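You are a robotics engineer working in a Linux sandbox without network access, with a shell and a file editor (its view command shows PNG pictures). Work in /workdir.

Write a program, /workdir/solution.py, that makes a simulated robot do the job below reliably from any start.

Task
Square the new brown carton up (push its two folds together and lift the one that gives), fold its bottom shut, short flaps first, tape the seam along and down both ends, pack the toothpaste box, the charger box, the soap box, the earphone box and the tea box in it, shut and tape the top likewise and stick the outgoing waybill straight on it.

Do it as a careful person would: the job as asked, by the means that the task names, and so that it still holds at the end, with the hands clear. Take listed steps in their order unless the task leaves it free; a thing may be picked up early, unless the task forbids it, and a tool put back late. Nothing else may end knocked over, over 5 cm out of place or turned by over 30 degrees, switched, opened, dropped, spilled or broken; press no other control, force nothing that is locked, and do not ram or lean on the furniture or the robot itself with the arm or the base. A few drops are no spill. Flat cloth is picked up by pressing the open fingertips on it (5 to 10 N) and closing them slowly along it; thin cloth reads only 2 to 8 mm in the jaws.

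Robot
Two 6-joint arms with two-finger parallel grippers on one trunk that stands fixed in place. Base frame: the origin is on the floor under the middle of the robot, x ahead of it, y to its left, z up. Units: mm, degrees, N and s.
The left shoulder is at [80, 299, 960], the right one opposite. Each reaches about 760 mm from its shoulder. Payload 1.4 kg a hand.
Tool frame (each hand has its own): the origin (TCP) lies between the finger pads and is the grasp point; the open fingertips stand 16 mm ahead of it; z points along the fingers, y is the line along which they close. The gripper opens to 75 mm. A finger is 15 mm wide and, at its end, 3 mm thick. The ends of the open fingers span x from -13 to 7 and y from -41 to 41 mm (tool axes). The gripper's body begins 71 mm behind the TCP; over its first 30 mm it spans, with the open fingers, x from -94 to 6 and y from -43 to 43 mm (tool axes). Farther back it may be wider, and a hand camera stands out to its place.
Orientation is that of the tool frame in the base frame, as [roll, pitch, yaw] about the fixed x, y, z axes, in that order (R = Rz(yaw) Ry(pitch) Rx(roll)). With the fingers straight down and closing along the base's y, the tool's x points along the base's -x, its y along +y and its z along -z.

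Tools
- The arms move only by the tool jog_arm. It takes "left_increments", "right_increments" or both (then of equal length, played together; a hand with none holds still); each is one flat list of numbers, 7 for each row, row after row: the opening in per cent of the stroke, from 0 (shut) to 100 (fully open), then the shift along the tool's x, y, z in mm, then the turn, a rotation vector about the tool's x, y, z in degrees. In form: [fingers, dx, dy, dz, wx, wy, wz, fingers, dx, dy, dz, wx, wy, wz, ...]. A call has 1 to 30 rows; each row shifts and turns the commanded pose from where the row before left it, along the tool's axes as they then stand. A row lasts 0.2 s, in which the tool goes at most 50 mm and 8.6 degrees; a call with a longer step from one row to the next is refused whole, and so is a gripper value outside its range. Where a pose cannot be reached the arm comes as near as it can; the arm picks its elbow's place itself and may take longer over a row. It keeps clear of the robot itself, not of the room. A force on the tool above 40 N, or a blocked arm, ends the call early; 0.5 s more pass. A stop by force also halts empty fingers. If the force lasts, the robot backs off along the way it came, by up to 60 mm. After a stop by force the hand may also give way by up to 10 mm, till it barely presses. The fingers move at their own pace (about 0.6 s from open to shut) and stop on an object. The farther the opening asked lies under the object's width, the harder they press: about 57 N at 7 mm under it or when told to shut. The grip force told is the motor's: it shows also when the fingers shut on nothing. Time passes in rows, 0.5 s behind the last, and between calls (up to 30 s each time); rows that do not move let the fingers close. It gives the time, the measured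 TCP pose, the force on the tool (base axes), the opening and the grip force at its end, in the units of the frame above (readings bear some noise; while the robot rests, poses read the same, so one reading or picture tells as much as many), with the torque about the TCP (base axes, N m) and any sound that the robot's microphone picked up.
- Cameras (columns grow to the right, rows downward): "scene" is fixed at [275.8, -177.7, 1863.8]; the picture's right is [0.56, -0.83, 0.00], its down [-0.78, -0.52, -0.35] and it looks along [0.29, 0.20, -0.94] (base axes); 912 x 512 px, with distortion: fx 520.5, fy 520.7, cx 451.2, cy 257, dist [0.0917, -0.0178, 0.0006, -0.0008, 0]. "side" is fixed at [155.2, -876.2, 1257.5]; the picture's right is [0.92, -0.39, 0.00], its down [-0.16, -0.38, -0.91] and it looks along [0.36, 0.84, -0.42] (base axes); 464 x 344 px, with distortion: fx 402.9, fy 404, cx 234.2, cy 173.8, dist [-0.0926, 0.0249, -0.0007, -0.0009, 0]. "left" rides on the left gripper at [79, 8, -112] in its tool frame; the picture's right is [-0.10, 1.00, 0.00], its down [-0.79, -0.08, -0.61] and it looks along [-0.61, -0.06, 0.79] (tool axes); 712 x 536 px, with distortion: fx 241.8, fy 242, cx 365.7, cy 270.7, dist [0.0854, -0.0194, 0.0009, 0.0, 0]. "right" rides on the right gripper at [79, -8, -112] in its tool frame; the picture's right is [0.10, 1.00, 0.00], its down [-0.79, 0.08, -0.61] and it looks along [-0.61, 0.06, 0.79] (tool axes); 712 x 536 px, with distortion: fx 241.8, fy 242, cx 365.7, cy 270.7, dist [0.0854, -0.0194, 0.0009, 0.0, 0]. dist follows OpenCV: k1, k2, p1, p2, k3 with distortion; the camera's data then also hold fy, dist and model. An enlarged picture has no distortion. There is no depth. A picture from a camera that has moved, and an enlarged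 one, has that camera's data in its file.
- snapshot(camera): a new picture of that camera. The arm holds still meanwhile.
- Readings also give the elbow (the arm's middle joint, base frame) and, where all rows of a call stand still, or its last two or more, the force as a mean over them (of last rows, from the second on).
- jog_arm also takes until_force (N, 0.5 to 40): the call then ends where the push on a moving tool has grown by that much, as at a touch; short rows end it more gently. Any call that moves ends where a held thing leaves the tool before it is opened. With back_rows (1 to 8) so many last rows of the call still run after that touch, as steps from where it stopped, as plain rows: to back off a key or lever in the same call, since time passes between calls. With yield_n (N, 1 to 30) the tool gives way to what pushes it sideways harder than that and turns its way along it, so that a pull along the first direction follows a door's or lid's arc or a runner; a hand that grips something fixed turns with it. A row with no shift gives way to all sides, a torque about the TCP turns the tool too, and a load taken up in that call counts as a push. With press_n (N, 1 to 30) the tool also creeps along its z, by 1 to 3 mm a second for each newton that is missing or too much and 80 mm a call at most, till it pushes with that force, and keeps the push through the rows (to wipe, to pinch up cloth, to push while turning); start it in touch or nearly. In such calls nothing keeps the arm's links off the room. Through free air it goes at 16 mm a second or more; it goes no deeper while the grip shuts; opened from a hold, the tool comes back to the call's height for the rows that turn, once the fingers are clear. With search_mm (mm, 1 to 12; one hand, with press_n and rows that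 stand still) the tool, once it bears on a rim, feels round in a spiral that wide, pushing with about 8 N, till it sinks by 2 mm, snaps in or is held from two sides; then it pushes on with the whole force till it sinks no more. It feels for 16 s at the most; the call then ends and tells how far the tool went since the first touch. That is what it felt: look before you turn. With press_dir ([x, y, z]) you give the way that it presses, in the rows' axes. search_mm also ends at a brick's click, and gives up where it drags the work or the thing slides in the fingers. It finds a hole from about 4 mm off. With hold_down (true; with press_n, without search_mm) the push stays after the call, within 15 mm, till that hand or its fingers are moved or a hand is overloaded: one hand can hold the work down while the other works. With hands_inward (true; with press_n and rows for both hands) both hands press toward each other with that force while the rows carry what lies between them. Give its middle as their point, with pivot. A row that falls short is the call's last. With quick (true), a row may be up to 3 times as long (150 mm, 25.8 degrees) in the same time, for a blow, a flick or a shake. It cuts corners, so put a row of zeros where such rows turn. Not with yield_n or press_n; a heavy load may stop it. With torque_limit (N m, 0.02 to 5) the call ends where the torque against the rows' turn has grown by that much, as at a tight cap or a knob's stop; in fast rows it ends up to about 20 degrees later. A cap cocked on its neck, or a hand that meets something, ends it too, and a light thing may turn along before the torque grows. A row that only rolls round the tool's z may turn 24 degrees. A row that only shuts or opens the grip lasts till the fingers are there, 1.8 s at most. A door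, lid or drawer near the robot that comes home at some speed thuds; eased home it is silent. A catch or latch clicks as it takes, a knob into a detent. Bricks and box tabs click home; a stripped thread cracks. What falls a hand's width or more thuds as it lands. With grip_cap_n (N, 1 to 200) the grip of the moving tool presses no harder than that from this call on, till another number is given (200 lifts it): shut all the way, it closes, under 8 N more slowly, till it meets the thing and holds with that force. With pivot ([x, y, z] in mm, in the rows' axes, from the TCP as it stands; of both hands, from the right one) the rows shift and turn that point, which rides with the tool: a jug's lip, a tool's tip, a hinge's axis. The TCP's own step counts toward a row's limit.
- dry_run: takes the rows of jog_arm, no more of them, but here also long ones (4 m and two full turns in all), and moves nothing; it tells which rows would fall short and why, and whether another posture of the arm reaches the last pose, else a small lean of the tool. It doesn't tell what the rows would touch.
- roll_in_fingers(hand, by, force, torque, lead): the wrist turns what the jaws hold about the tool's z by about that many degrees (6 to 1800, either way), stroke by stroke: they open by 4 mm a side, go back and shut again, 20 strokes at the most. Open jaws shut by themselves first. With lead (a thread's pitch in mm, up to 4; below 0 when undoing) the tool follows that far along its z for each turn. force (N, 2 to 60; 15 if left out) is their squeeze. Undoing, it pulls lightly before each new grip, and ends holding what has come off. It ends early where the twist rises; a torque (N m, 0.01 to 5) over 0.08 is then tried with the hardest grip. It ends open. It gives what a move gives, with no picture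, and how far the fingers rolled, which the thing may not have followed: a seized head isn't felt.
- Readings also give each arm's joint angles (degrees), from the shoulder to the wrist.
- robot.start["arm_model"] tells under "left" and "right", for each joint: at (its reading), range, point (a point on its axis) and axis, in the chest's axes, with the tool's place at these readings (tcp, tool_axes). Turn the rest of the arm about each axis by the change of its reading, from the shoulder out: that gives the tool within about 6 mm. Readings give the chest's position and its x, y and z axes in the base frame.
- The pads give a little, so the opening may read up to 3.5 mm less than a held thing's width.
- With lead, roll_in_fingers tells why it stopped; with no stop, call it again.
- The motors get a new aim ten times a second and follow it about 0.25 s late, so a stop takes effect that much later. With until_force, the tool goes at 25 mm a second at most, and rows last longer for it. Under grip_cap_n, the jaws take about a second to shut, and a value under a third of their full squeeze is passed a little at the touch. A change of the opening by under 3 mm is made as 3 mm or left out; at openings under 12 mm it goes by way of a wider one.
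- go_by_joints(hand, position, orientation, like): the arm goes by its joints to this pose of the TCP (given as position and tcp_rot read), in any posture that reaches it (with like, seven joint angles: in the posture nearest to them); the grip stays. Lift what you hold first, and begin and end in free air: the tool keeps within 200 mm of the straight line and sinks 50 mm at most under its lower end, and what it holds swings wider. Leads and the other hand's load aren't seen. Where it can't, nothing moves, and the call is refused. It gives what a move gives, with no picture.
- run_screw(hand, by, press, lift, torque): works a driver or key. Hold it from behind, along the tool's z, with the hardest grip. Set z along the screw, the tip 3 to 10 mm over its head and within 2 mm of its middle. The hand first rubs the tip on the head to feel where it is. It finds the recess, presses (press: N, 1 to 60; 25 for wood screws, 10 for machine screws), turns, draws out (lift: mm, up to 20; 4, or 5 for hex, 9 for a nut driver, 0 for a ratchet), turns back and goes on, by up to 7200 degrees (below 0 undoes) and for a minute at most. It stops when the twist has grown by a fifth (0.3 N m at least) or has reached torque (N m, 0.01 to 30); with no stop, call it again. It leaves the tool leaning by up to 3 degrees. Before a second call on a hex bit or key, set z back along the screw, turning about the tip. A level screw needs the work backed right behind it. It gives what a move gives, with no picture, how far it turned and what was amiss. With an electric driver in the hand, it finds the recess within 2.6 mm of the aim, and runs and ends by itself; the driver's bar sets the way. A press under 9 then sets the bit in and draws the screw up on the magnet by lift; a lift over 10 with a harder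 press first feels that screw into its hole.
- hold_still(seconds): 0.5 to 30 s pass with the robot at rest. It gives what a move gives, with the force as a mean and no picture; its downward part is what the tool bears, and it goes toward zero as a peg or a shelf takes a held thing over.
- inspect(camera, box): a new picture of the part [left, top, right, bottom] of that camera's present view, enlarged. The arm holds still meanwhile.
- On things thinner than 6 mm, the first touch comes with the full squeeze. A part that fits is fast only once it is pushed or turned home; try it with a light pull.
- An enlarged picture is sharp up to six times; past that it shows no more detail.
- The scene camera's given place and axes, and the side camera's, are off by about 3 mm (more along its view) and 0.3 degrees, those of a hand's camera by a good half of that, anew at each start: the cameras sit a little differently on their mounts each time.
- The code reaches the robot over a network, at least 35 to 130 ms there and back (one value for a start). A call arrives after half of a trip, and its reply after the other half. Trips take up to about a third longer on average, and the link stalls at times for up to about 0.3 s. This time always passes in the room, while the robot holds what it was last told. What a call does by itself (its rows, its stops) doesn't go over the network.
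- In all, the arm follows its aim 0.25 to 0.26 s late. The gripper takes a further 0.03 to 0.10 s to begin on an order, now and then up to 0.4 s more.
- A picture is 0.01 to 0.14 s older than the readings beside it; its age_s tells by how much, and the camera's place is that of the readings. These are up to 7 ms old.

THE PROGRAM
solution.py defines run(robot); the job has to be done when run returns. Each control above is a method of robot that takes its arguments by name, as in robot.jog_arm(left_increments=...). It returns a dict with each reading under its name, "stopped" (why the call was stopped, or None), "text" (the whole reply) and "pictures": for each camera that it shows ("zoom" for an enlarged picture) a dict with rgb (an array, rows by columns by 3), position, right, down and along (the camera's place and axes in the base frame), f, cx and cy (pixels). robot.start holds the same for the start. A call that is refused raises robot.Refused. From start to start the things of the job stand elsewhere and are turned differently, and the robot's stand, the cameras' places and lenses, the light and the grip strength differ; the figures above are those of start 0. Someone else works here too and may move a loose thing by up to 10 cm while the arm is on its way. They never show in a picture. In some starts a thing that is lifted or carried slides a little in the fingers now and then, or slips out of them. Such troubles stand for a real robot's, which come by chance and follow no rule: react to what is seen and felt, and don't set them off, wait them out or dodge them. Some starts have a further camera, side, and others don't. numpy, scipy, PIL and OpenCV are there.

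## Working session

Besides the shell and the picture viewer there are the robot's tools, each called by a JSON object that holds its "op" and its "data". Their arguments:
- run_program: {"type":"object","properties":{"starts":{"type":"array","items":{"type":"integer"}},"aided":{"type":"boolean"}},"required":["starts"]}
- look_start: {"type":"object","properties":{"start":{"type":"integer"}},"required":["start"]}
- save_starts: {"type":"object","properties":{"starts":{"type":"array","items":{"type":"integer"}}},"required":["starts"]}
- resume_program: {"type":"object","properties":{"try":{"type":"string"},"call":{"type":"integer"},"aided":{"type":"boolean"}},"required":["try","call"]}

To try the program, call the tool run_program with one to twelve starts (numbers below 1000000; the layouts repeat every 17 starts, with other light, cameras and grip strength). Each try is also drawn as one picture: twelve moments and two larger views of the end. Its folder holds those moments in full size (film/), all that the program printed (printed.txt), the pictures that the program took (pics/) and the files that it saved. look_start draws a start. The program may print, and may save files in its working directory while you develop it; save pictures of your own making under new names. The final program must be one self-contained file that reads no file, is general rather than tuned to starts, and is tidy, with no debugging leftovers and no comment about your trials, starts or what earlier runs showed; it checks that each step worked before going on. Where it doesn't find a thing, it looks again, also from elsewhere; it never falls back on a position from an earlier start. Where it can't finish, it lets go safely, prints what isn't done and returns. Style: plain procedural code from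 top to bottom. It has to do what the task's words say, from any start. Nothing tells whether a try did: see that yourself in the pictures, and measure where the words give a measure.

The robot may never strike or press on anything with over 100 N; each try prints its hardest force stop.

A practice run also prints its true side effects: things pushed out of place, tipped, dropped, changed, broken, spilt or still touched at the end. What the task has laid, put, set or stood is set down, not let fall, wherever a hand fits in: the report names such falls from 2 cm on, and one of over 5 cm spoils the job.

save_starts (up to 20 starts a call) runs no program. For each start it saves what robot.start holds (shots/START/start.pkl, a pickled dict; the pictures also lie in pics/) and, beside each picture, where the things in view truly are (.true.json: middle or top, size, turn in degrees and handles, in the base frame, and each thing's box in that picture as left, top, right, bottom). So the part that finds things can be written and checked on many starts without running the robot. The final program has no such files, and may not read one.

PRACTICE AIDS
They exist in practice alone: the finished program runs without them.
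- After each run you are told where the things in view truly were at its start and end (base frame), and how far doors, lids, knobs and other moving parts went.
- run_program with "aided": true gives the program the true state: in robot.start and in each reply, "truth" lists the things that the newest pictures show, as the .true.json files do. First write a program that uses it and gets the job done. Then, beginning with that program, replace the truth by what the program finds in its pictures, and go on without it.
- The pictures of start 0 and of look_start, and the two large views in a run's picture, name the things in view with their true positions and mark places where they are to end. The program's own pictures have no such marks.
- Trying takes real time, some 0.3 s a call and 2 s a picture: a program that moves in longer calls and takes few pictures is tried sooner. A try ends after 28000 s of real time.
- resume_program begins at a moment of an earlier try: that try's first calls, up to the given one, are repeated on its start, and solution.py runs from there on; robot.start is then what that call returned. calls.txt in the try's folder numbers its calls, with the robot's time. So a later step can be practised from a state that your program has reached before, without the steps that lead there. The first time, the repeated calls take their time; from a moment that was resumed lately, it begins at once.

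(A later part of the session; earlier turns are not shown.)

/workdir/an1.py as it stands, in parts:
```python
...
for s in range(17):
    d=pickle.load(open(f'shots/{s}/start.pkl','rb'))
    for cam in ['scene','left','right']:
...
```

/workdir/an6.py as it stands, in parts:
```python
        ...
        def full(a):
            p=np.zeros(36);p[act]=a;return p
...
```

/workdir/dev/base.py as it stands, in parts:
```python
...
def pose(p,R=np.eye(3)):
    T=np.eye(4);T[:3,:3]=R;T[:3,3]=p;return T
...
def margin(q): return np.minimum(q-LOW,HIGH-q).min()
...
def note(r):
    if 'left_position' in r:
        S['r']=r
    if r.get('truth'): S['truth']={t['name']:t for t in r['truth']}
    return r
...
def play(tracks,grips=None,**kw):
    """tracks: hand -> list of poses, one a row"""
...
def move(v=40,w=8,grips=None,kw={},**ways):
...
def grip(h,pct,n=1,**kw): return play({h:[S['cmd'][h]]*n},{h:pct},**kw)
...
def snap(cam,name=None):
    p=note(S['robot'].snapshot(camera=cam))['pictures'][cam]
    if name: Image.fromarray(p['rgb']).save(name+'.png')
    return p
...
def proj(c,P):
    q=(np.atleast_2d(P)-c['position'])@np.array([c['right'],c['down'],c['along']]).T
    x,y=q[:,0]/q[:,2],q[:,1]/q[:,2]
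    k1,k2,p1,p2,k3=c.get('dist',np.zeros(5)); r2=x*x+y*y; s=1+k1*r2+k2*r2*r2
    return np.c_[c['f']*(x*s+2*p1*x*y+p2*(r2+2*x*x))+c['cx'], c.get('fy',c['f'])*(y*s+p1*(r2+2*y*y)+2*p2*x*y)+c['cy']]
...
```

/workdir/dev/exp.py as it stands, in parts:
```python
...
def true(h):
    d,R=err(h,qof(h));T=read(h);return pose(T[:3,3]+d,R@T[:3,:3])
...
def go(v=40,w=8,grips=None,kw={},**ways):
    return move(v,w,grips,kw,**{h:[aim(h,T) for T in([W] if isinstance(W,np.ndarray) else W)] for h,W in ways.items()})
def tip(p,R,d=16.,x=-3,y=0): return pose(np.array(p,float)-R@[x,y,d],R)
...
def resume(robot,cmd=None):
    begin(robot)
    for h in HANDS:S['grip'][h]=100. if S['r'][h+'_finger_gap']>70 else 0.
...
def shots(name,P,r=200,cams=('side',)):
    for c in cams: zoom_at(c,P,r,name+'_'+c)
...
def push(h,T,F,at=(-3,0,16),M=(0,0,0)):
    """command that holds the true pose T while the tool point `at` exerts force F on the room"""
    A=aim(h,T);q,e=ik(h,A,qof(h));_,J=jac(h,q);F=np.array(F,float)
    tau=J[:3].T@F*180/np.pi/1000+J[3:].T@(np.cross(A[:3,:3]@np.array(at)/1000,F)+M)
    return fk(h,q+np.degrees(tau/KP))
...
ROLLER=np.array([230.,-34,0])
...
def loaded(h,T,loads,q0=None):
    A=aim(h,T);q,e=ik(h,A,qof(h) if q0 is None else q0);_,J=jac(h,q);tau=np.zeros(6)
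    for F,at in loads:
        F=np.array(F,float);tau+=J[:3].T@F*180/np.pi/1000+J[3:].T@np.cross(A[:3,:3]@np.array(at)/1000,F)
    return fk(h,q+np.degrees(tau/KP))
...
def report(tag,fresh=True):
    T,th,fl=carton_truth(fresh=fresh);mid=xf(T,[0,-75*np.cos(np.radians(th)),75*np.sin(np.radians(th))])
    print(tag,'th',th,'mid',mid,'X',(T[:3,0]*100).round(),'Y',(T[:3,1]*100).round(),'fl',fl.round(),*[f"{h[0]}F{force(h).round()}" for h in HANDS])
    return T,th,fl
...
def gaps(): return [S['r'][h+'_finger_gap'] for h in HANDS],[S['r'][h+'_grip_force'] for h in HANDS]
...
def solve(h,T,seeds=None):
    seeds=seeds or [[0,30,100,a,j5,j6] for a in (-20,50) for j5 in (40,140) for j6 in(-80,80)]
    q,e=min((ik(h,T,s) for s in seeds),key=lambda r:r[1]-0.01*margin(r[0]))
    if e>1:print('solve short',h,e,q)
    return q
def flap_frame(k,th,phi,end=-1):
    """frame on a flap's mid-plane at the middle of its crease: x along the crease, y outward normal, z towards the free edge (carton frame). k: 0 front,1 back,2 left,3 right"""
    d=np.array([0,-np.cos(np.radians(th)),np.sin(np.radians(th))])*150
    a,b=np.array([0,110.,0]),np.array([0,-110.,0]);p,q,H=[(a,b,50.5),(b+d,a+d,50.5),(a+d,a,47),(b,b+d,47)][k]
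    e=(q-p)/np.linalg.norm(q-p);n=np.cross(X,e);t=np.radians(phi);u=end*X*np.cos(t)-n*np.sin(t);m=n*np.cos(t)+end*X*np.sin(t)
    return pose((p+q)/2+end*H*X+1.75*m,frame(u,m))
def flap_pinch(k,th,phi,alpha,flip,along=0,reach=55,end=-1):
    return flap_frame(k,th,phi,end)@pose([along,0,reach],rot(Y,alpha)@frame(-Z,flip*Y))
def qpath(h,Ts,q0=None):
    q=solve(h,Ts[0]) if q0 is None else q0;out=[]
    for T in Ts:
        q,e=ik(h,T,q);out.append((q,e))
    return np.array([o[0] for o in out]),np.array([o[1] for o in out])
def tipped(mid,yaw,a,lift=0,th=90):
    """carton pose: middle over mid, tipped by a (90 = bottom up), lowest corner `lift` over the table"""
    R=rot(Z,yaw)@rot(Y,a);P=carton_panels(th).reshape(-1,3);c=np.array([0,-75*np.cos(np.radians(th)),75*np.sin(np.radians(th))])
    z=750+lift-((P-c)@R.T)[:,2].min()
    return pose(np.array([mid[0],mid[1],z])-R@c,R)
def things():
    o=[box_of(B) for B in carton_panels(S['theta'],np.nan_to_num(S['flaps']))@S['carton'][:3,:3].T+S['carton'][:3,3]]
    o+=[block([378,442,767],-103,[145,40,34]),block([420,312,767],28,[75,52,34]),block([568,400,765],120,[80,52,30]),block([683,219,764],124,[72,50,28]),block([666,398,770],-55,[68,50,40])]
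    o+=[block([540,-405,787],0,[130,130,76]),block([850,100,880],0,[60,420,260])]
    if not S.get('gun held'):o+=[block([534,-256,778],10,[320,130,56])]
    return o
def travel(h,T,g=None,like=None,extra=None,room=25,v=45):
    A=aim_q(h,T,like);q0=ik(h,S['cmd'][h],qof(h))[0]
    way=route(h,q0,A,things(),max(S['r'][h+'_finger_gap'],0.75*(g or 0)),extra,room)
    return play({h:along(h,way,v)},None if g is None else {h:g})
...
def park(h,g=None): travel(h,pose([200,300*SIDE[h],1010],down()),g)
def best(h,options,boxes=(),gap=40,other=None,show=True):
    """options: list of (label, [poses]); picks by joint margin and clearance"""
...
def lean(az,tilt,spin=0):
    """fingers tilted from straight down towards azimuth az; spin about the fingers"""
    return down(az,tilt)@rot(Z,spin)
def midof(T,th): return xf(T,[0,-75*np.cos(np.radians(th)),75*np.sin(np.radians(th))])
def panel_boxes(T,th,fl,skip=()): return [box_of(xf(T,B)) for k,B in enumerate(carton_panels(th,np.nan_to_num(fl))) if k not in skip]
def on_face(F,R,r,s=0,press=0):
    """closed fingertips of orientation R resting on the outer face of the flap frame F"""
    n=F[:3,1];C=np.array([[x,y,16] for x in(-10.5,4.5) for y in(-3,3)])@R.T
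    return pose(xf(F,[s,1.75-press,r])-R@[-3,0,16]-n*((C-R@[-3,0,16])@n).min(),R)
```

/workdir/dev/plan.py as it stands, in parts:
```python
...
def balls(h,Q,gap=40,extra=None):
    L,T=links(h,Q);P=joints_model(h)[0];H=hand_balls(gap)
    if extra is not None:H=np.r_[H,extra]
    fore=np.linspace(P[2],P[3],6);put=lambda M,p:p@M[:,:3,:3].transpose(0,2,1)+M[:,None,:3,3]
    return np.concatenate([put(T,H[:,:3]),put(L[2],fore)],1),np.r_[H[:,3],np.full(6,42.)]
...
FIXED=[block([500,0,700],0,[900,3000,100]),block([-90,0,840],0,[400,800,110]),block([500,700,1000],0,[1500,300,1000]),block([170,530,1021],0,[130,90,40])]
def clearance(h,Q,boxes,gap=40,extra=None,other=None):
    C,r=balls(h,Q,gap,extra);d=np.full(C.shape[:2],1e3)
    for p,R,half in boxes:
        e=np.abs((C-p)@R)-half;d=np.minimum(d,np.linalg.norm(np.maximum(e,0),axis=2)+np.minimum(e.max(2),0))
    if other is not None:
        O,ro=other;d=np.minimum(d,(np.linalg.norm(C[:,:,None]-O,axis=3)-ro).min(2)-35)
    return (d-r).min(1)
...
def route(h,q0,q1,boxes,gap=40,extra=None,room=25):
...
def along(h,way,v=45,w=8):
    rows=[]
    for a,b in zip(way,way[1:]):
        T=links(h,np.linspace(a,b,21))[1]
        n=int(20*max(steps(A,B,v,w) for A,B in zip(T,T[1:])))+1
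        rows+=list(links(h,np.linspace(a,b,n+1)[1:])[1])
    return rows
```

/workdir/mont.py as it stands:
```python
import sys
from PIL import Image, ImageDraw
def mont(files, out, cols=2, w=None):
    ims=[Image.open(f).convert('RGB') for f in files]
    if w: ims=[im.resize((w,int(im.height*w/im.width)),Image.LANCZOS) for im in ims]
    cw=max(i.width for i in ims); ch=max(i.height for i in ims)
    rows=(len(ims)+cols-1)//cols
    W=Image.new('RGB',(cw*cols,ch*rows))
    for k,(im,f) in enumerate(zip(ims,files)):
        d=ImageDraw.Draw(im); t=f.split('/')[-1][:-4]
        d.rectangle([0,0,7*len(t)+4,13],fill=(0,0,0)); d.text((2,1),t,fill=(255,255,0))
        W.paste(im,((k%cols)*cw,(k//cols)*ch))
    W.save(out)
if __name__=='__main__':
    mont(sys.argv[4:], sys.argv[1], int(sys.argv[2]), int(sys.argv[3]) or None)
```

```bash
cd /workdir
cat > t2.py <<'EOF'
import sys; sys.path.insert(0,'/workdir/dev')
from exp import *
def gun_at(c,top,az,s,z,a):
    # travel along az; gun x down, tilted so that the handle leads by a; gun y trails
    R=rot(Z,az)@rot(Y,a)@np.array([-Z,-X,np.cross(-Z,-X)]).T
    return pose(np.r_[c,top]+rot(Z,az)@[s,0,z]-R@ROLLER,R)
PATH=[(-125.5,-50,0),(-125.5,0,0),(-113,12,5),(0,12,25),(113,12,45),(125.5,-50,52),(125.5,-50,40)]
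def grasp(beta,flip,side=1,x=40):
    return pose([x,0,0],rot(X,90-90*side)@rot(Y,-beta)@np.diag([-1.,1,-1])@rot(Z,180*flip))
if __name__=='__main__':
  for h,flip,side in [('right',0,1),('right',1,1),('left',0,1),('left',1,1),('left',0,-1),('left',1,-1),('right',0,-1),('right',1,-1)]:
    res=[]
    for az in range(0,360,20):
      for yc in(-80,0,80):
        for beta in(0,20,40):
            m=99;q=None
            for top in(933,858):
                Ts=[gun_at([450,yc],top,az,*p)@grasp(beta,flip,side) for p in PATH]
                q=ik(h,Ts[3],[30,30,90,0,90,0],25)
                if q[1]>1:m=-1;break
                Q,E=qpath(h,Ts,q[0])
                if E.max()>1:m=-1;break
                m=min(m,min(margin(q) for q in Q),clearance(h,Q,FIXED).min())
            if m>0:res.append((round(m),az,yc,beta))
    print(h,flip,side,sorted(res)[::-1][:8],flush=True)
EOF
time python3 t2.py
```

```text
right 0 1 []
right 1 1 [(40, 140, 0, 20), (39, 140, 80, 20), (38, 140, -80, 20), (32, 120, 80, 0), (30, 120, 0, 0), (28, 140, 80, 0), (28, 120, -80, 20), (26, 120, 0, 20)]
left 0 1 []
left 1 1 [(46, 60, -80, 20), (39, 80, 80, 20), (36, 60, 0, 20), (35, 80, 0, 20), (34, 40, -80, 0), (30, 40, -80, 20), (29, 40, 0, 0), (27, 60, 80, 20)]
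left 0 -1 []
left 1 -1 [(40, 220, 0, 20), (39, 220, -80, 20), (38, 220, 80, 20), (32, 240, -80, 0), (30, 240, 0, 0), (28, 240, 80, 20), (28, 220, -80, 0), (26, 260, 0, 0)]
right 0 -1 []
right 1 -1 [(46, 300, 80, 20), (39, 280, -80, 20), (36, 300, 0, 20), (35, 280, 0, 20), (34, 320, 80, 0), (30, 320, 80, 20), (29, 320, 0, 0), (27, 300, -80, 20)]
real	0m20.470s
user	0m20.459s
sys	0m0.083s
```

```bash
cd /workdir
cat > t3.py <<'EOF'
import sys; sys.path.insert(0,'/workdir/dev')
from exp import *
k=3.6;xs=np.arange(900,100,-k);ys=np.arange(620,-640,-k)
G=np.stack(np.meshgrid(xs,ys,indexing='ij'),-1).reshape(-1,2);P=np.c_[G,np.full(len(G),752.)]
ims=[]
for s in range(17):
    c=pickle.load(open(f'shots/{s}/start.pkl','rb'))['pictures']['scene']
    u=proj(c,P).reshape(len(xs),len(ys),2).astype('f4');im=cv2.remap(c['rgb'],u[...,0],u[...,1],cv2.INTER_AREA)
    for x in range(200,900,100):
        r=int((900-x)/k);im[r,:6]=255;im[r,-6:]=255
    for y in range(-600,601,100):im[-5:,int((620-y)/k)]=255
    im[-12:,int(620/k)]=255
    cv2.putText(im,str(s),(8,14),0,0.5,(255,255,0),1);ims.append(np.pad(im,((1,1),(1,1),(0,0))))
ims+=[ims[0]*0]*3
Image.fromarray(np.vstack([np.hstack(ims[i:i+4]) for i in range(0,20,4)])).save('view/m.png')
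EOF
python3 t3.py
```

```text
(no output)
```

View /workdir/view/m.png

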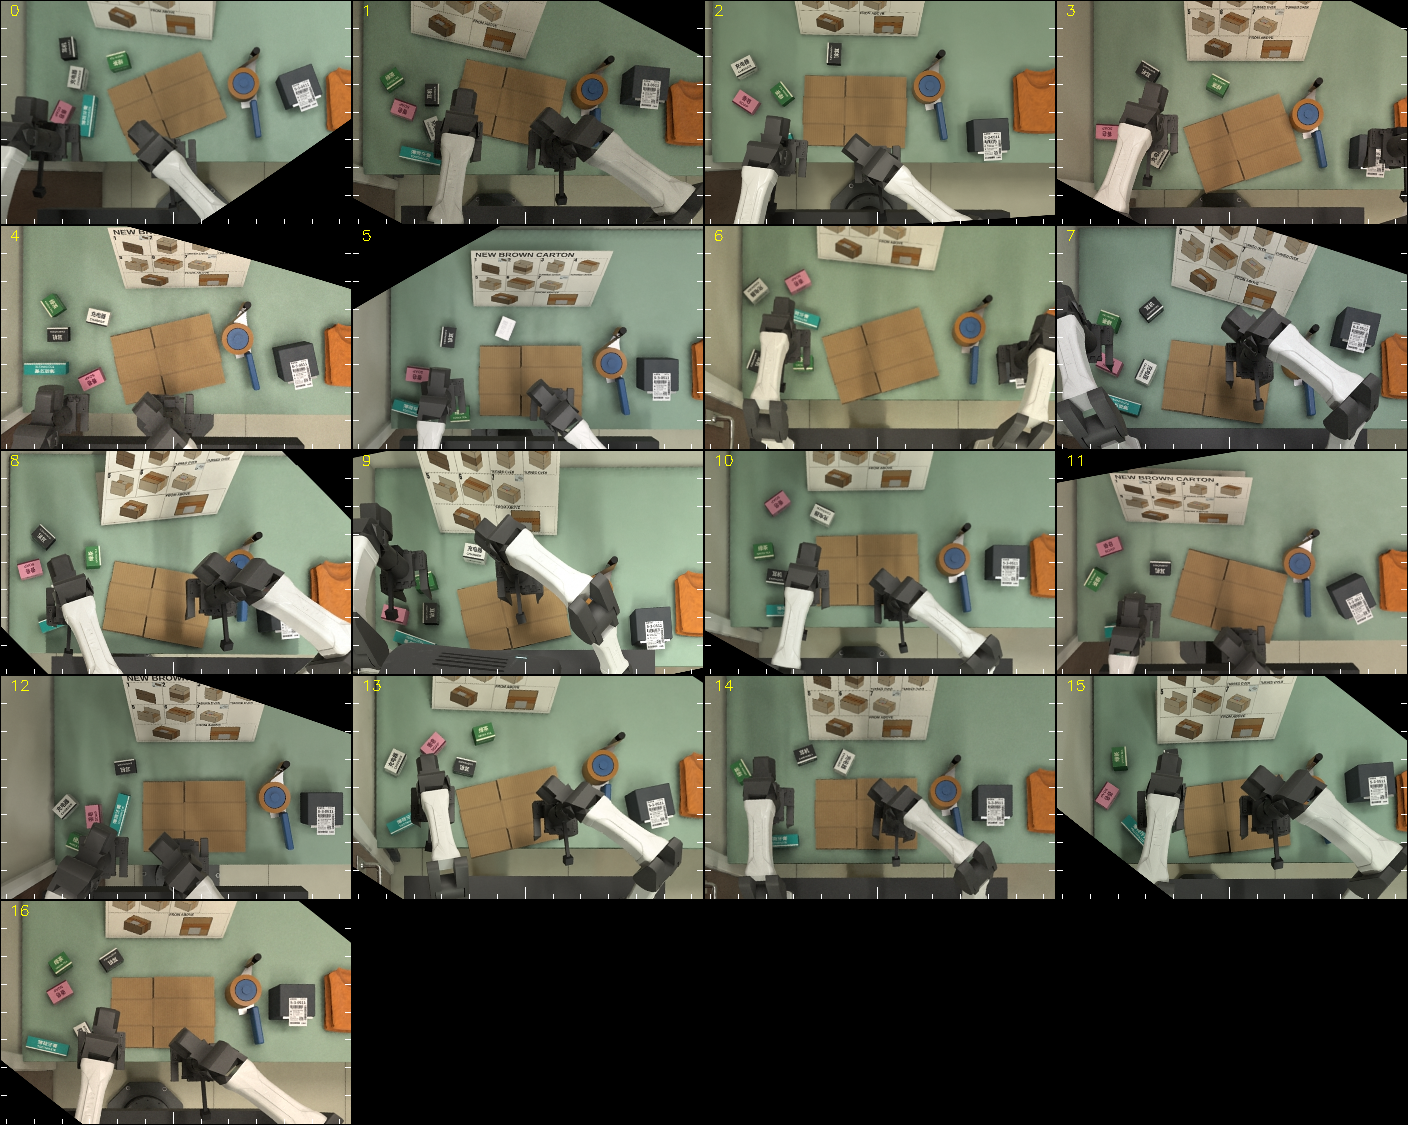

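```bash
cd /workdir; tail -1 runs/031_start16/calls.txt; cat > t1.py <<'EOF'
import sys; sys.path.insert(0,'/workdir/dev')
from exp import *
m=np.array([398,8]);yaw=0;th=87.5
C=lambda t,lift:tipped(m*(1-t)+np.array([475,80])*t,yaw*(1-t)+45*t,90,lift,th)
way=[C(0,0),C(0,30),C(.5,30),C(1,30),C(1,0)]
best('left',[((a,f,s),[c@flap_pinch(0,th,0,a,f,s) for c in way]) for a in(-30,30) for f in(1,-1) for s in(-30,0,30)])
T=tipped([475,80],45,90);K={'left':1,'right':0};fl=np.array([90,90,90,90,0,0,0,0])
out={}
for h in HANDS:
    az0=225 if h=='left' else 45
    opts=[((az,t,sp),[on_face(T@flap_frame(K[h],90,p),lean(az0+az,t,sp),55) for p in(-10,45,90)]) for az in(-40,-20,0,20,40) for t in(35,45,55) for sp in(-90,-45,0,45,90)]
    out[h]=best(h,opts,panel_boxes(T,90,fl,(4,5,6,7)),0)
C,r=balls('left',out['left'][2][-1],0);print(clearance('right',out['right'][2][-1],[],0,None,(C[0],r))+35)
EOF
python3 t1.py
```

```text
232 287.9 s snapshot
left [(27, (30, -1, -30)), (27, (30, -1, 0)), (26, (30, -1, 30))]
left []Traceback (most recent call last):
  File "/workdir/t1.py", line 12, in <module>
    out[h]=best(h,opts,panel_boxes(T,90,fl,(4,5,6,7)),0)
           ~~~~^^^^^^^^^^^^^^^^^^^^^^^^^^^^^^^^^^^^^^^^^
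  File "/workdir/dev/exp.py", line 137, in best
    return res[0][1:]
           ~~~^^^
IndexError: list index out of range
```

```bash
cd /workdir; cat > t1.py <<'EOF'
import sys; sys.path.insert(0,'/workdir/dev')
from exp import *
T=tipped([475,80],45,90);K={'left':1,'right':0};fl=np.array([90,90,90,90,0,0,0,0])
out={}
for h in HANDS:
    azs=(260,275,290,305) if h=='left' else (30,45,60,75,90)
    opts=[((az,t,sp),[on_face(T@flap_frame(K[h],90,p),lean(az,t,sp),55) for p in(-10,45,90)]) for az in azs for t in(35,45,55) for sp in(-90,-45,0,45,90)]
    out[h]=best(h,opts,panel_boxes(T,90,fl,(4,5,6,7)),0)
C,r=balls('left',out['left'][2][-1],0);print(clearance('right',out['right'][2][-1],[],0,None,(C[0],r))+35)
for a,b in [((285,50,0),(75,50,0)),((285,50,45),(75,50,0)),((285,50,-45),(75,50,0)),((285,50,0),(75,50,45)),((285,50,0),(75,50,-45)),((285,50,0),(60,55,0))]:
    q={h:solve(h,on_face(T@flap_frame(K[h],90,90),lean(*o),55)) for h,o in zip(HANDS,(a,b))}
    C,r=balls('left',q['left'],0);print(a,b,q,clearance('right',q['right'],[],0,None,(C[0],r))+35)
EOF
python3 t1.py
```

```text
left [(45, (305, 45, -45)), (39, (305, 45, 45)), (36, (305, 35, 45)), (33, (305, 45, 0))]
right [(40, (45, 35, 0)), (40, (30, 35, 0)), (40, (60, 35, 0)), (39, (30, 35, 45))]
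[22.8]
(285, 50, 0) (75, 50, 0) {'left': array([ 13.6,  24.1,  91.6,  34.6,  47.7, -49.7]), 'right': array([ 34.6,  30.5,  84.3,  23. ,  60.2, -28.7])} [33.2]
(285, 50, 45) (75, 50, 0) {'left': array([ 14.6,  18.3, 102. ,  29.2,  48.2, -93.5]), 'right': array([ 34.6,  30.5,  84.3,  23. ,  60.2, -28.7])} [30.1]
(285, 50, -45) (75, 50, 0) {'left': array([10.8, 30. , 84.8, 37.8, 46.4, -8. ]), 'right': array([ 34.6,  30.5,  84.3,  23. ,  60.2, -28.7])} [32.1]
(285, 50, 0) (75, 50, 45) {'left': array([ 13.6,  24.1,  91.6,  34.6,  47.7, -49.7]), 'right': array([31.3, 34.4, 80.1, 24.8, 58. , 13.4])} [33.7]
(285, 50, 0) (75, 50, -45) {'left': array([ 13.6,  24.1,  91.6,  34.6,  47.7, -49.7]), 'right': array([ 36.9,  25.6,  94.1,  17.2,  61.8, -71.7])} [33.]
(285, 50, 0) (60, 55, 0) {'left': array([ 13.6,  24.1,  91.6,  34.6,  47.7, -49.7]), 'right': array([ 37.2,  23.9,  98.9,   4.4,  71.5, -13.5])} [34.2]
```

```bash
cd /workdir; cat > solution.py <<'EOF'
import sys; sys.path.insert(0,'/workdir/dev')
from exp import *
def run(robot):
    resume(robot)
    T,th,fl=report('free');m=midof(T,th)[:2]
    park('right',0)
    C=lambda t,lift:tipped(m*(1-t)+np.array([475,80])*t,45*t,90,lift,th)@flap_pinch(0,th,0,30,-1,0)
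    travel('left',C(0,0)@pose([0,0,-55]),45);go(v=15,left=C(0,0));grip('left',0,4)
    go(v=15,w=5,left=[C(0,35),C(.5,35),C(1,35)]);go(v=6,left=C(1,2));grip('left',45,3);go(v=20,left=C(1,2)@pose([0,0,-55]))
    T,th,fl=report('turned');K={'left':1,'right':0};R={'left':lean(285,50,0),'right':lean(60,50,0)}
    def at(p,F=0,r=55):
        o={}
        for h in HANDS:
            W=T@flap_frame(K[h],th,p);o[h]=push(h,on_face(W,R[h],r),-F*W[:3,1])
        return o
    for h in HANDS:travel(h,on_face(T@flap_frame(K[h],th,-20),R[h],55),0)
    def sweep(a,b,F):
        way=[at(p,F) for p in np.linspace(a,b,4)[1:]]
        move(v=10,**{h:[w[h] for w in way] for h in HANDS});report('p%d F%d'%(b,F))
    sweep(-20,0,0);sweep(0,20,4);sweep(20,50,8);shots('a',[475,80,900],220,('side','scene'));sweep(50,90,10);sweep(90,90,14)
    shots('b',[475,80,900],220,('side','scene'))
    note(robot.hold_still(seconds=10));report('held');sweep(90,60,3);sweep(60,15,0)
EOF
```

```text
(no output)
```

{"op": "resume_program", "data": {"try": "031_start16", "call": 232, "aided": true}}

```text
start 16: the program ran to its end; ended at 338 s after 43 calls; force stops 0; side effects: none; picture: runs/032_start16/film.png
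truly, at the start (base frame, mm): new brown carton middle [500.0, 110.0, 752.0], turned -90.0 degrees; toothpaste box middle [378.0, 442.0, 767.0], turned -103.0 degrees; new brown carton inside top [455.0, 110.0, 828.0], turned -90.0 degrees; charger box middle [420.0, 312.0, 767.0], turned 28.0 degrees; soap box middle [568.0, 400.0, 765.0], turned 120.0 degrees; earphone box middle [683.0, 219.0, 764.0], turned 124.0 degrees; tea box middle [666.0, 398.0, 770.0], turned -55.0 degrees; outgoing waybill middle [490.0, -405.0, 825.0], turned -90.0 degrees; new brown carton back bottom flap middle [411.0, -40.0, 761.0], turned to 0.0 degrees (shut 90.0, open 0.0); new brown carton left bottom flap middle [415.0, 145.0, 758.0], turned to 0.0 degrees (shut 90.0, open 0.0); new brown carton right bottom flap middle [415.0, -75.0, 754.0], turned to -0.0 degrees (shut 90.0, open 0.0); new brown carton front bottom flap middle [411.0, 110.0, 752.0], turned to 0.0 degrees (shut 90.0, open 0.0); new brown carton left wall middle [500.0, 145.0, 758.0], turned to 2.0 degrees (shut 90.0, open 0.0); new brown carton back wall middle [500.0, -40.0, 761.0], turned to 178.0 degrees (shut 90.0, open 0.0); new brown carton right wall middle [500.0, -75.0, 754.0], turned to 2.0 degrees (shut 90.0, open 0.0); door lever middle [189.0, 572.0, 1021.0], turned to -0.0 degrees (shut 0.0, open 40.0)
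truly, at the end (base frame, mm): new brown carton middle [407.0, 20.0, 876.0], turned -46.0 degrees; toothpaste box middle [378.0, 442.0, 767.0], turned -103.0 degrees; new brown carton inside top [462.0, 74.0, 921.0], turned -46.0 degrees; charger box middle [420.0, 312.0, 767.0], turned 28.0 degrees; soap box middle [568.0, 400.0, 765.0], turned 120.0 degrees; earphone box middle [683.0, 219.0, 764.0], turned 124.0 degrees; tea box middle [666.0, 398.0, 770.0], turned -55.0 degrees; outgoing waybill middle [490.0, -405.0, 825.0], turned -90.0 degrees; new brown carton front bottom flap middle [429.0, 41.0, 950.0], turned to 53.2 degrees (shut 90.0, open 0.0); new brown carton back bottom flap middle [499.0, 101.0, 950.0], turned to 53.2 degrees (shut 90.0, open 0.0); new brown carton left bottom flap middle [411.0, 123.0, 923.0], turned to 89.7 degrees (shut 90.0, open 0.0); new brown carton back wall middle [521.0, 122.0, 876.0], turned to 92.6 degrees (shut 90.0, open 0.0); new brown carton right bottom flap middle [516.0, 20.0, 924.0], turned to 89.6 degrees (shut 90.0, open 0.0); new brown carton left wall middle [386.0, 152.0, 876.0], turned to 87.4 degrees (shut 90.0, open 0.0); new brown carton right wall middle [542.0, -9.0, 876.0], turned to 87.4 degrees (shut 90.0, open 0.0); new brown carton front top flap middle [407.0, 20.0, 788.0], turned to 0.3 degrees (shut 90.0, open 0.0)
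truly, parts that move: new brown carton back bottom flap turns from 90 (shut) to 0 (open) degrees: 0 at the start, -1.5 to 90.3 on the way, 53.2 at the end; new brown carton left bottom flap turns from 90 (shut) to 0 (open) degrees: 0 at the start, 0 to 147.9 on the way, 89.7 at the end; new brown carton right bottom flap turns from 90 (shut) to 0 (open) degrees: -0 at the start, -0 to 147.5 on the way, 89.6 at the end; new brown carton front bottom flap turns from 90 (shut) to 0 (open) degrees: 0 at the start, -2.2 to 90.3 on the way, 53.2 at the end; new brown carton left wall turns from 90 (shut) to 0 (open) degrees: 2 at the start, 2 to 87.5 on the way, 87.4 at the end; new brown carton back wall turns from 90 (shut) to 0 (open) degrees: 178 at the start, 92.4 to 178 on the way, 92.6 at the end; new brown carton right wall turns from 90 (shut) to 0 (open) degrees: 2 at the start, 2 to 87.5 on the way, 87.4 at the end; door lever turns from 0 (shut) to 40 (open) degrees: -0 at the start, -0 to -0 on the way, -0 at the end
free th 87.4 mid [398.    7.5 873.9] X [   3.   -0. -100.] Y [ -1. 100.  -0.] fl [-1. -1. 95. 95. nan nan nan  1.] lF[ 1.  0. -1.] rF[ 0.  1. -0.]
turned th 87.4 mid [468.1  72.8 875.9] X [   0.   -0. -100.] Y [-69.  72.  -0.] fl [-0. -1. 89. 89. -1. nan nan nan] lF[-3.  3. -4.] rF[ 2. -0.  0.]
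p0 F0 th 87.4 mid [468.   73.  875.9] X [   0.    0. -100.] Y [-69.  72.   0.] fl [-0. -1. 89. 89. nan  1. nan nan] lF[9. 1. 2.] rF[-4. -4. -2.]
p20 F4 th 87.4 mid [463.5  70.7 875.9] X [   0.    0. -100.] Y [-70.  72.   0.] fl [12. 10. 89. 89. -0. nan nan nan] lF[12.  4.  4.] rF[-6. -7.  0.]
p50 F8 th 87.4 mid [462.8  70.  875.7] X [   0.   -0. -100.] Y [-70.  72.  -0.] fl [40. 39. 89. 89.  1. nan nan nan] lF[8. 4. 6.] rF[-6. -6.  5.]
p90 F10 th 87.4 mid [463.   70.3 875.4] X [  -0.   -0. -100.] Y [-70.  72.  -0.] fl [90. 90. 90. 90.  1. nan nan nan] lF[ 5. -0.  9.] rF[-1. -1.  9.]
p90 F14 th 87.4 mid [463.   70.3 875.4] X [  -0.   -0. -100.] Y [-70.  72.  -0.] fl [90. 90. 90. 90.  1. nan nan nan] lF[ 4. -0. 12.] rF[-1. -1. 13.]
held th 87.4 mid [462.9  70.3 875.4] X [  -0.   -0. -100.] Y [-70.  72.  -0.] fl [90. 90. 90. 90.  1. nan nan nan] lF[ 3. -0. 12.] rF[-1. -1. 13.]
p60 F3 th 87.4 mid [463.3  70.4 875.5] X [  -0.   -0. -100.] Y [-70.  72.  -0.] fl [69. 65. 90. 90.  0. nan nan nan] lF[-7.  1. -2.] rF[5. 3. 1.]
p15 F0 th 87.4 mid [463.9  71.2 875.6] X [   0.   -0. -100.] Y [-70.  72.  -0.] fl [53. 53. 90. 90.  0. nan nan nan] lF[-8.  0. -3.] rF[4. 2. 2.]
```

```bash
cd /workdir; tail -1 runs/032_start16/calls.txt
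cat >> dev/exp.py <<'EOF'
def gun_at(c,top,az,s,z,a,side=0):
    R=rot(Z,az)@rot(Y,a)@np.array([-Z,-X,np.cross(-Z,-X)]).T
    return pose(np.r_[c,top]+rot(Z,az)@[s,side,z]-R@ROLLER,R)
def grasp(beta,flip,x=40,z=-3): return pose([x,0,z],rot(Y,-beta)@np.diag([-1.,1,-1])@rot(Z,180*flip))
GUN_COM=np.array([115,10,-5.])
GUN_BALLS=np.array([(x,0,0,18) for x in(-50,-20,10,50)]+[(124.5+30*np.cos(a),27.4+30*np.sin(a),0,32) for a in np.arange(6)*1.047]+[(x,-25,z,16) for x in(170,200,228) for z in(-14,14)])
def gun_balls(H): return np.c_[xf(inv(H),GUN_BALLS[:,:3]),GUN_BALLS[:,3]]
def with_gun(G,H,F=(0,0,0),w=3.3):
    return loaded('right',G@H,[((0,0,w),xf(inv(H),GUN_COM)),(F,xf(inv(H),ROLLER))])
EOF
cat > solution.py <<'EOF'
import sys; sys.path.insert(0,'/workdir/dev')
from exp import *
def run(robot):
    resume(robot)
    T,th,fl=report('free');m=midof(T,th)[:2];az=np.degrees(np.arctan2(T[1,1],T[0,1]))
    park('left',0)
    G0=pose([444.3,-288.5,778],rot(Z,10));H=grasp(40,0);up=pose([0,0,70])
    travel('right',up@G0@H,70);go(v=15,right=G0@H);grip('right',0,4);print(gaps())
    G1=pose([378,-340,778],rot(Z,80))
    move(v=15,w=5,right=[with_gun(up@G0,H),with_gun(up@pose([390,-300,778],rot(Z,45)),H),with_gun(up@G1,H)])
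    move(v=8,right=[with_gun(pose([0,0,10])@G1,H),with_gun(G1,H,w=0)]);grip('right',70,3);go(right=up@G1@H)
    S['gun held']=True;H=grasp(20,1,42)
    travel('right',pose([0,0,90])@G1@H,70);shots('g',[400,-250,780],220,('scene',))
    go(v=15,right=G1@H);grip('right',0,4);print(gaps(),qof('right'))
    move(v=15,right=with_gun(pose([0,0,130])@G1,H))
    A=with_gun(gun_at(m,929,az,-170,-45,0),H);q1=solve('right',A);q0=ik('right',S['cmd']['right'],qof('right'))[0];print(q0,q1)
    play({'right':along('right',route('right',q0,q1,things(),22,gun_balls(H)),30,5)})
    shots('a',[475,0,950],260,('side','scene'));report('gun')
    R=lean(az+180,40);p=np.r_[m,929]+rot(Z,az)@[45,0,0]
    travel('left',tip(p+[0,0,60],R),65)
    move(v=8,left=push('left',tip(p,R),[0,0,-15]),grips={'left':55});report('held')
    shots('b',[475,0,950],260,('side','scene'))
EOF
```

```text
275 337.5 s snapshot
```

{"op": "resume_program", "data": {"try": "032_start16", "call": 275, "aided": true}}

```text
start 16: the program ran to its end; ended at 385 s after 28 calls; force stops 0; side effects: send carton back bottom is still touched; send carton front bottom is still touched; send gun is still touched; picture: runs/033_start16/film.png
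truly, at the start (base frame, mm): new brown carton middle [500.0, 110.0, 752.0], turned -90.0 degrees; toothpaste box middle [378.0, 442.0, 767.0], turned -103.0 degrees; new brown carton inside top [455.0, 110.0, 828.0], turned -90.0 degrees; charger box middle [420.0, 312.0, 767.0], turned 28.0 degrees; soap box middle [568.0, 400.0, 765.0], turned 120.0 degrees; earphone box middle [683.0, 219.0, 764.0], turned 124.0 degrees; tea box middle [666.0, 398.0, 770.0], turned -55.0 degrees; outgoing waybill middle [490.0, -405.0, 825.0], turned -90.0 degrees; new brown carton back bottom flap middle [411.0, -40.0, 761.0], turned to 0.0 degrees (shut 90.0, open 0.0); new brown carton left bottom flap middle [415.0, 145.0, 758.0], turned to 0.0 degrees (shut 90.0, open 0.0); new brown carton right bottom flap middle [415.0, -75.0, 754.0], turned to -0.0 degrees (shut 90.0, open 0.0); new brown carton front bottom flap middle [411.0, 110.0, 752.0], turned to 0.0 degrees (shut 90.0, open 0.0); new brown carton left wall middle [500.0, 145.0, 758.0], turned to 2.0 degrees (shut 90.0, open 0.0); new brown carton back wall middle [500.0, -40.0, 761.0], turned to 178.0 degrees (shut 90.0, open 0.0); new brown carton right wall middle [500.0, -75.0, 754.0], turned to 2.0 degrees (shut 90.0, open 0.0); door lever middle [189.0, 572.0, 1021.0], turned to -0.0 degrees (shut 0.0, open 40.0)
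truly, at the end (base frame, mm): new brown carton middle [407.0, 21.0, 876.0], turned -46.0 degrees; toothpaste box middle [378.0, 442.0, 767.0], turned -103.0 degrees; new brown carton inside top [462.0, 74.0, 921.0], turned -46.0 degrees; charger box middle [420.0, 312.0, 767.0], turned 28.0 degrees; soap box middle [568.0, 400.0, 765.0], turned 120.0 degrees; earphone box middle [683.0, 219.0, 764.0], turned 124.0 degrees; tea box middle [666.0, 398.0, 770.0], turned -55.0 degrees; outgoing waybill middle [490.0, -405.0, 825.0], turned -90.0 degrees; new brown carton left bottom flap middle [412.0, 124.0, 923.0], turned to 90.2 degrees (shut 90.0, open 0.0); new brown carton front bottom flap middle [435.0, 48.0, 927.0], turned to 90.1 degrees (shut 90.0, open 0.0); new brown carton left wall middle [387.0, 152.0, 876.0], turned to 87.4 degrees (shut 90.0, open 0.0); blue tape gun middle [617.0, -88.0, 991.0], turned 179.0 degrees; new brown carton back bottom flap middle [495.0, 97.0, 927.0], turned to 90.3 degrees (shut 90.0, open 0.0); new brown carton back wall middle [522.0, 123.0, 876.0], turned to 92.6 degrees (shut 90.0, open 0.0); new brown carton right bottom flap middle [517.0, 20.0, 923.0], turned to 90.0 degrees (shut 90.0, open 0.0); new brown carton left top flap middle [387.0, 152.0, 791.0], turned to 0.0 degrees (shut 90.0, open 0.0)
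truly, parts that move: new brown carton back bottom flap turns from 90 (shut) to 0 (open) degrees: 0 at the start, -1.4 to 90.3 on the way, 90.3 at the end; new brown carton left bottom flap turns from 90 (shut) to 0 (open) degrees: 0 at the start, 0 to 94.9 on the way, 90.2 at the end; new brown carton right bottom flap turns from 90 (shut) to 0 (open) degrees: -0 at the start, -0 to 95.3 on the way, 90 at the end; new brown carton front bottom flap turns from 90 (shut) to 0 (open) degrees: 0 at the start, -2.2 to 90.3 on the way, 90.1 at the end; new brown carton left wall turns from 90 (shut) to 0 (open) degrees: 2 at the start, 2 to 87.4 on the way, 87.4 at the end; new brown carton back wall turns from 90 (shut) to 0 (open) degrees: 178 at the start, 92.6 to 178 on the way, 92.6 at the end; new brown carton right wall turns from 90 (shut) to 0 (open) degrees: 2 at the start, 2 to 87.4 on the way, 87.4 at the end; door lever turns from 0 (shut) to 40 (open) degrees: -0 at the start, -0 to -0 on the way, -0 at the end
free th 87.4 mid [463.9  71.2 875.6] X [   0.   -0. -100.] Y [-70.  72.  -0.] fl [53. 53. 90. 90.  0. nan nan nan] lF[-6.  0. -2.] rF[2. 3. 2.]
([0.0, 21.8], [41.7, 54.0])
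([0.0, 21.8], [41.9, 54.0]) [-18.6  31.  121.5  29.8  67.9  81.8]
[-18.   14.7 110.2  56.8  65.2  83.1] [15.4 26.6 73.8  5.4 61.2 -9.6]
gun th 87.4 mid [464.2  71.1 875.8] X [   0.   -0. -100.] Y [-70.  72.  -0.] fl [53. 53. nan 90. nan nan nan  1.] lF[ 2. -1.  1.] rF[ 7.  2. -4.]
held th 87.4 mid [464.6  72.1 875.2] X [  -0.    0. -100.] Y [-70.  72.   0.] fl [90. 90. 90. 90. nan nan  0. nan] lF[-2.  2. 22.] rF[ 2. -0. -5.]
```

```bash
cd /workdir; tail -1 runs/033_start16/calls.txt; python3 mont.py view/m.png 2 640 runs/033_start16/b_side.png runs/033_start16/b_scene.png
```

```text
303 385.3 s inspect
```

View /workdir/view/m.png

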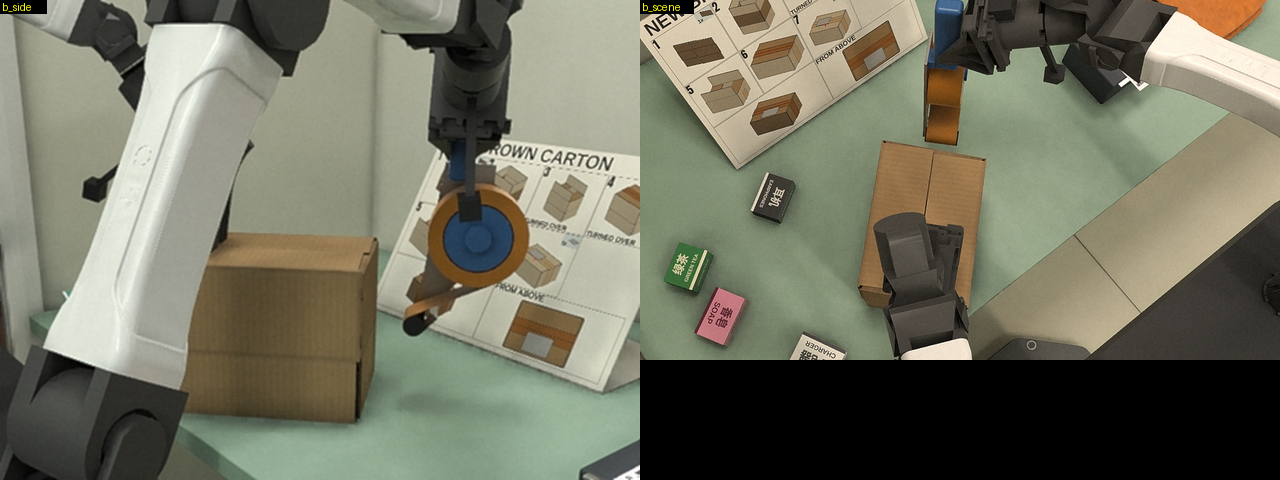

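```bash
cd /workdir; cat > solution.py <<'EOF'
import sys; sys.path.insert(0,'/workdir/dev')
from exp import *
def run(robot):
    resume(robot)
    T,th,fl=report('free');m=midof(T,th)[:2];az=np.degrees(np.arctan2(T[1,1],T[0,1]));D=rot(Z,az)
    H=grasp(20,1,42)
    R=lean(az+180,40);p=np.r_[m,929]+D@[45,0,0]
    S['cmd']['left']=push('left',tip(p,R),[0,0,-15]);S['grip']['left']=55
    S['cmd']['right']=with_gun(gun_at(m,929,az,-170,-45,0),H)
    def at(s,z,a,Fs,Fz): return with_gun(gun_at(m,929,az,s,z,a),H,D@[Fs,0,Fz])
    def show(tag):
        report(tag);G=true('right')@inv(H);g=S['truth'].get('blue tape gun')
        print('   roller',D.T@(xf(G,ROLLER)-np.r_[m,929]),'gunx',D.T@G[:3,0]*100,g and (g['centre'],g.get('tilt')),[l for l in S['last'].split('\n') if 'sound' in l or 'hear' in l])
    def step(tag,*way):
        r=move(v=8,w=3,right=[at(*w) for w in way]);S['last']=r['text'];show(tag)
    step('touch',(-125.5,-50,0,0,0),(-125.5,-50,0,5,0))
    step('up',(-125.5,-5,0,5,0));shots('a',[520,10,930],130,('side',))
    step('over',(-122,8,2,4,-4),(-113,12,5,0,-8),(-60,12,12,0,-8));shots('b',[520,10,930],130,('side','scene'))
    move(left=push('left',tip(p+D@[50,0,0],R),[0,0,-12]),v=8)
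    step('on',(-20,12,20,0,-8));shots('c',[520,10,930],130,('side','scene'))
    print(S['last'])
EOF
```

```text
(no output)
```

{"op": "resume_program", "data": {"try": "033_start16", "call": 303, "aided": true}}

```text
start 16: the program ran to its end; ended at 400 s after 22 calls; force stops 0; side effects: send carton back bottom is still touched; send carton front bottom is still touched; send gun is still touched; picture: runs/034_start16/film.png
truly, at the start (base frame, mm): new brown carton middle [500.0, 110.0, 752.0], turned -90.0 degrees; toothpaste box middle [378.0, 442.0, 767.0], turned -103.0 degrees; new brown carton inside top [455.0, 110.0, 828.0], turned -90.0 degrees; charger box middle [420.0, 312.0, 767.0], turned 28.0 degrees; soap box middle [568.0, 400.0, 765.0], turned 120.0 degrees; earphone box middle [683.0, 219.0, 764.0], turned 124.0 degrees; tea box middle [666.0, 398.0, 770.0], turned -55.0 degrees; outgoing waybill middle [490.0, -405.0, 825.0], turned -90.0 degrees; new brown carton back bottom flap middle [411.0, -40.0, 761.0], turned to 0.0 degrees (shut 90.0, open 0.0); new brown carton left bottom flap middle [415.0, 145.0, 758.0], turned to 0.0 degrees (shut 90.0, open 0.0); new brown carton right bottom flap middle [415.0, -75.0, 754.0], turned to -0.0 degrees (shut 90.0, open 0.0); new brown carton front bottom flap middle [411.0, 110.0, 752.0], turned to 0.0 degrees (shut 90.0, open 0.0); new brown carton left wall middle [500.0, 145.0, 758.0], turned to 2.0 degrees (shut 90.0, open 0.0); new brown carton back wall middle [500.0, -40.0, 761.0], turned to 178.0 degrees (shut 90.0, open 0.0); new brown carton right wall middle [500.0, -75.0, 754.0], turned to 2.0 degrees (shut 90.0, open 0.0); door lever middle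 [189.0, 572.0, 1021.0], turned to -0.0 degrees (shut 0.0, open 40.0)
truly, at the end (base frame, mm): new brown carton middle [383.0, 48.0, 881.0], turned -47.0 degrees; toothpaste box middle [378.0, 442.0, 767.0], turned -103.0 degrees; new brown carton inside top [438.0, 101.0, 926.0], turned -47.0 degrees; charger box middle [420.0, 312.0, 767.0], turned 28.0 degrees; soap box middle [568.0, 400.0, 765.0], turned 120.0 degrees; earphone box middle [683.0, 219.0, 764.0], turned 124.0 degrees; tea box middle [666.0, 398.0, 770.0], turned -55.0 degrees; outgoing waybill middle [490.0, -405.0, 825.0], turned -90.0 degrees; new brown carton left bottom flap middle [389.0, 153.0, 924.0], turned to 90.2 degrees (shut 90.0, open 0.0); new brown carton front bottom flap middle [409.0, 76.0, 932.0], turned to 90.3 degrees (shut 90.0, open 0.0); new brown carton left wall middle [366.0, 180.0, 876.0], turned to 87.7 degrees (shut 90.0, open 0.0); blue tape gun middle [498.0, -13.0, 1016.0], turned -78.0 degrees; new brown carton back bottom flap middle [470.0, 124.0, 932.0], turned to 90.3 degrees (shut 90.0, open 0.0); new brown carton right bottom flap middle [491.0, 46.0, 933.0], turned to 90.0 degrees (shut 90.0, open 0.0); new brown carton back wall middle [500.0, 148.0, 882.0], turned to 92.3 degrees (shut 90.0, open 0.0); new brown carton left top flap middle [370.0, 176.0, 791.0], turned to 0.0 degrees (shut 90.0, open 0.0)
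truly, parts that move: new brown carton back bottom flap turns from 90 (shut) to 0 (open) degrees: 0 at the start, 0 to 90.3 on the way, 90.3 at the end; new brown carton left bottom flap turns from 90 (shut) to 0 (open) degrees: 0 at the start, 0 to 90.2 on the way, 90.2 at the end; new brown carton right bottom flap turns from 90 (shut) to 0 (open) degrees: -0 at the start, -0 to 90 on the way, 90 at the end; new brown carton front bottom flap turns from 90 (shut) to 0 (open) degrees: 0 at the start, 0 to 90.3 on the way, 90.3 at the end; new brown carton left wall turns from 90 (shut) to 0 (open) degrees: 2 at the start, 2 to 87.7 on the way, 87.7 at the end; new brown carton back wall turns from 90 (shut) to 0 (open) degrees: 178 at the start, 92.3 to 178 on the way, 92.3 at the end; new brown carton right wall turns from 90 (shut) to 0 (open) degrees: 2 at the start, 2 to 87.4 on the way, 87.4 at the end; door lever turns from 0 (shut) to 40 (open) degrees: -0 at the start, -0 to -0 on the way, -0 at the end
free th 87.4 mid [464.7  72.1 875.3] X [  -0.   -0. -100.] Y [-70.  72.   0.] fl [90. 90. 90. 90. -0. nan  0. nan] lF[-2.  2. 22.] rF[ 1.  0. -4.]
touch th 87.4 mid [464.6  72.3 875.2] X [  -0.    0. -100.] Y [-69.  72.   0.] fl [90. 90. 90. 90. nan nan  0. nan] lF[-4.  2. 22.] rF[ 7. -4. -5.]
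   roller [-120.5   12.7  -64.8] gunx [  2.9   3.9 -99.9] ([588.0, -58.0, 994.0], 88) []
up th 87.4 mid [464.6  72.5 875.2] X [  -0.    0. -100.] Y [-70.  72.   0.] fl [90. 90. 90. 90. nan nan  0. nan] lF[-3.  2. 20.] rF[ 1. -5. -8.]
   roller [-120.3   16.7  -27.2] gunx [  3.    5.1 -99.8] ([586.0, -59.0, 1031.0], 88) ['heard: rip']
over th 87.4 mid [464.9  72.7 875.2] X [  -0.    0. -100.] Y [-70.  72.   0.] fl [90. 90. 90. 90. nan nan  0. nan] lF[-2.  0. 20.] rF[14.  0. -0.]
   roller [-116.6   72.8  -61.7] gunx [-25.8  27.2 -92.7] ([534.0, -50.0, 1002.0], 76) ['heard: snap']
on th 87.7 mid [441.7  97.8 880.8] X [   4.   -4. -100.] Y [-68.  73.  -5.] fl [90. 90. 90. 90. nan nan  0. nan] lF[-2.  1. 15.] rF[ 8. -4. -4.]
   roller [-89.2  74.9 -48.8] gunx [-41.9  27.3 -86.6] ([498.0, -13.0, 1016.0], 77) []
clock: 399.3
left_position: [385.5, 152.6, 940.1]
left_tcp_rot: [-177.4, 37.0, 136.0]
left_contact_force: [-1.6, 0.7, 14.9]
left_wrist_torque: [-0.03, -0.22, -0.01]
left_finger_gap: 40.5
left_grip_force: 0.0
left_joint angles: [18.9, -1.0, 0.0, 119.2, 28.5, 72.7, -20.8]
left_elbow: [74.0, 295.1, 1224.2]
right_position: [478.0, 26.5, 1057.3]
right_tcp_rot: [-141.1, 48.7, -106.1]
right_contact_force: [8.2, -3.8, -4.5]
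right_wrist_torque: [-0.27, -0.5, 0.09]
right_finger_gap: 21.8
right_grip_force: 54.2
right_joint angles: [44.1, 17.9, 0.0, 85.0, 19.2, 104.8, -19.8]
right_elbow: [132.9, -229.0, 1210.9]
right joints allow a turn about the tool's z of: [130.0, -100.0]
chest position: [-0.3, -0.1, 960.0]
chest axes: [[1.0, 0.0, 0.0001], [0.0, 1.0, 0.0001], [-0.0001, -0.0001, 1.0]]
```

```bash
cd /workdir; python3 mont.py view/m.png 3 480 runs/034_start16/a_side.png runs/034_start16/b_side.png runs/034_start16/c_side.png runs/034_start16/b_scene.png runs/034_start16/c_scene.png
```

```text
(no output)
```

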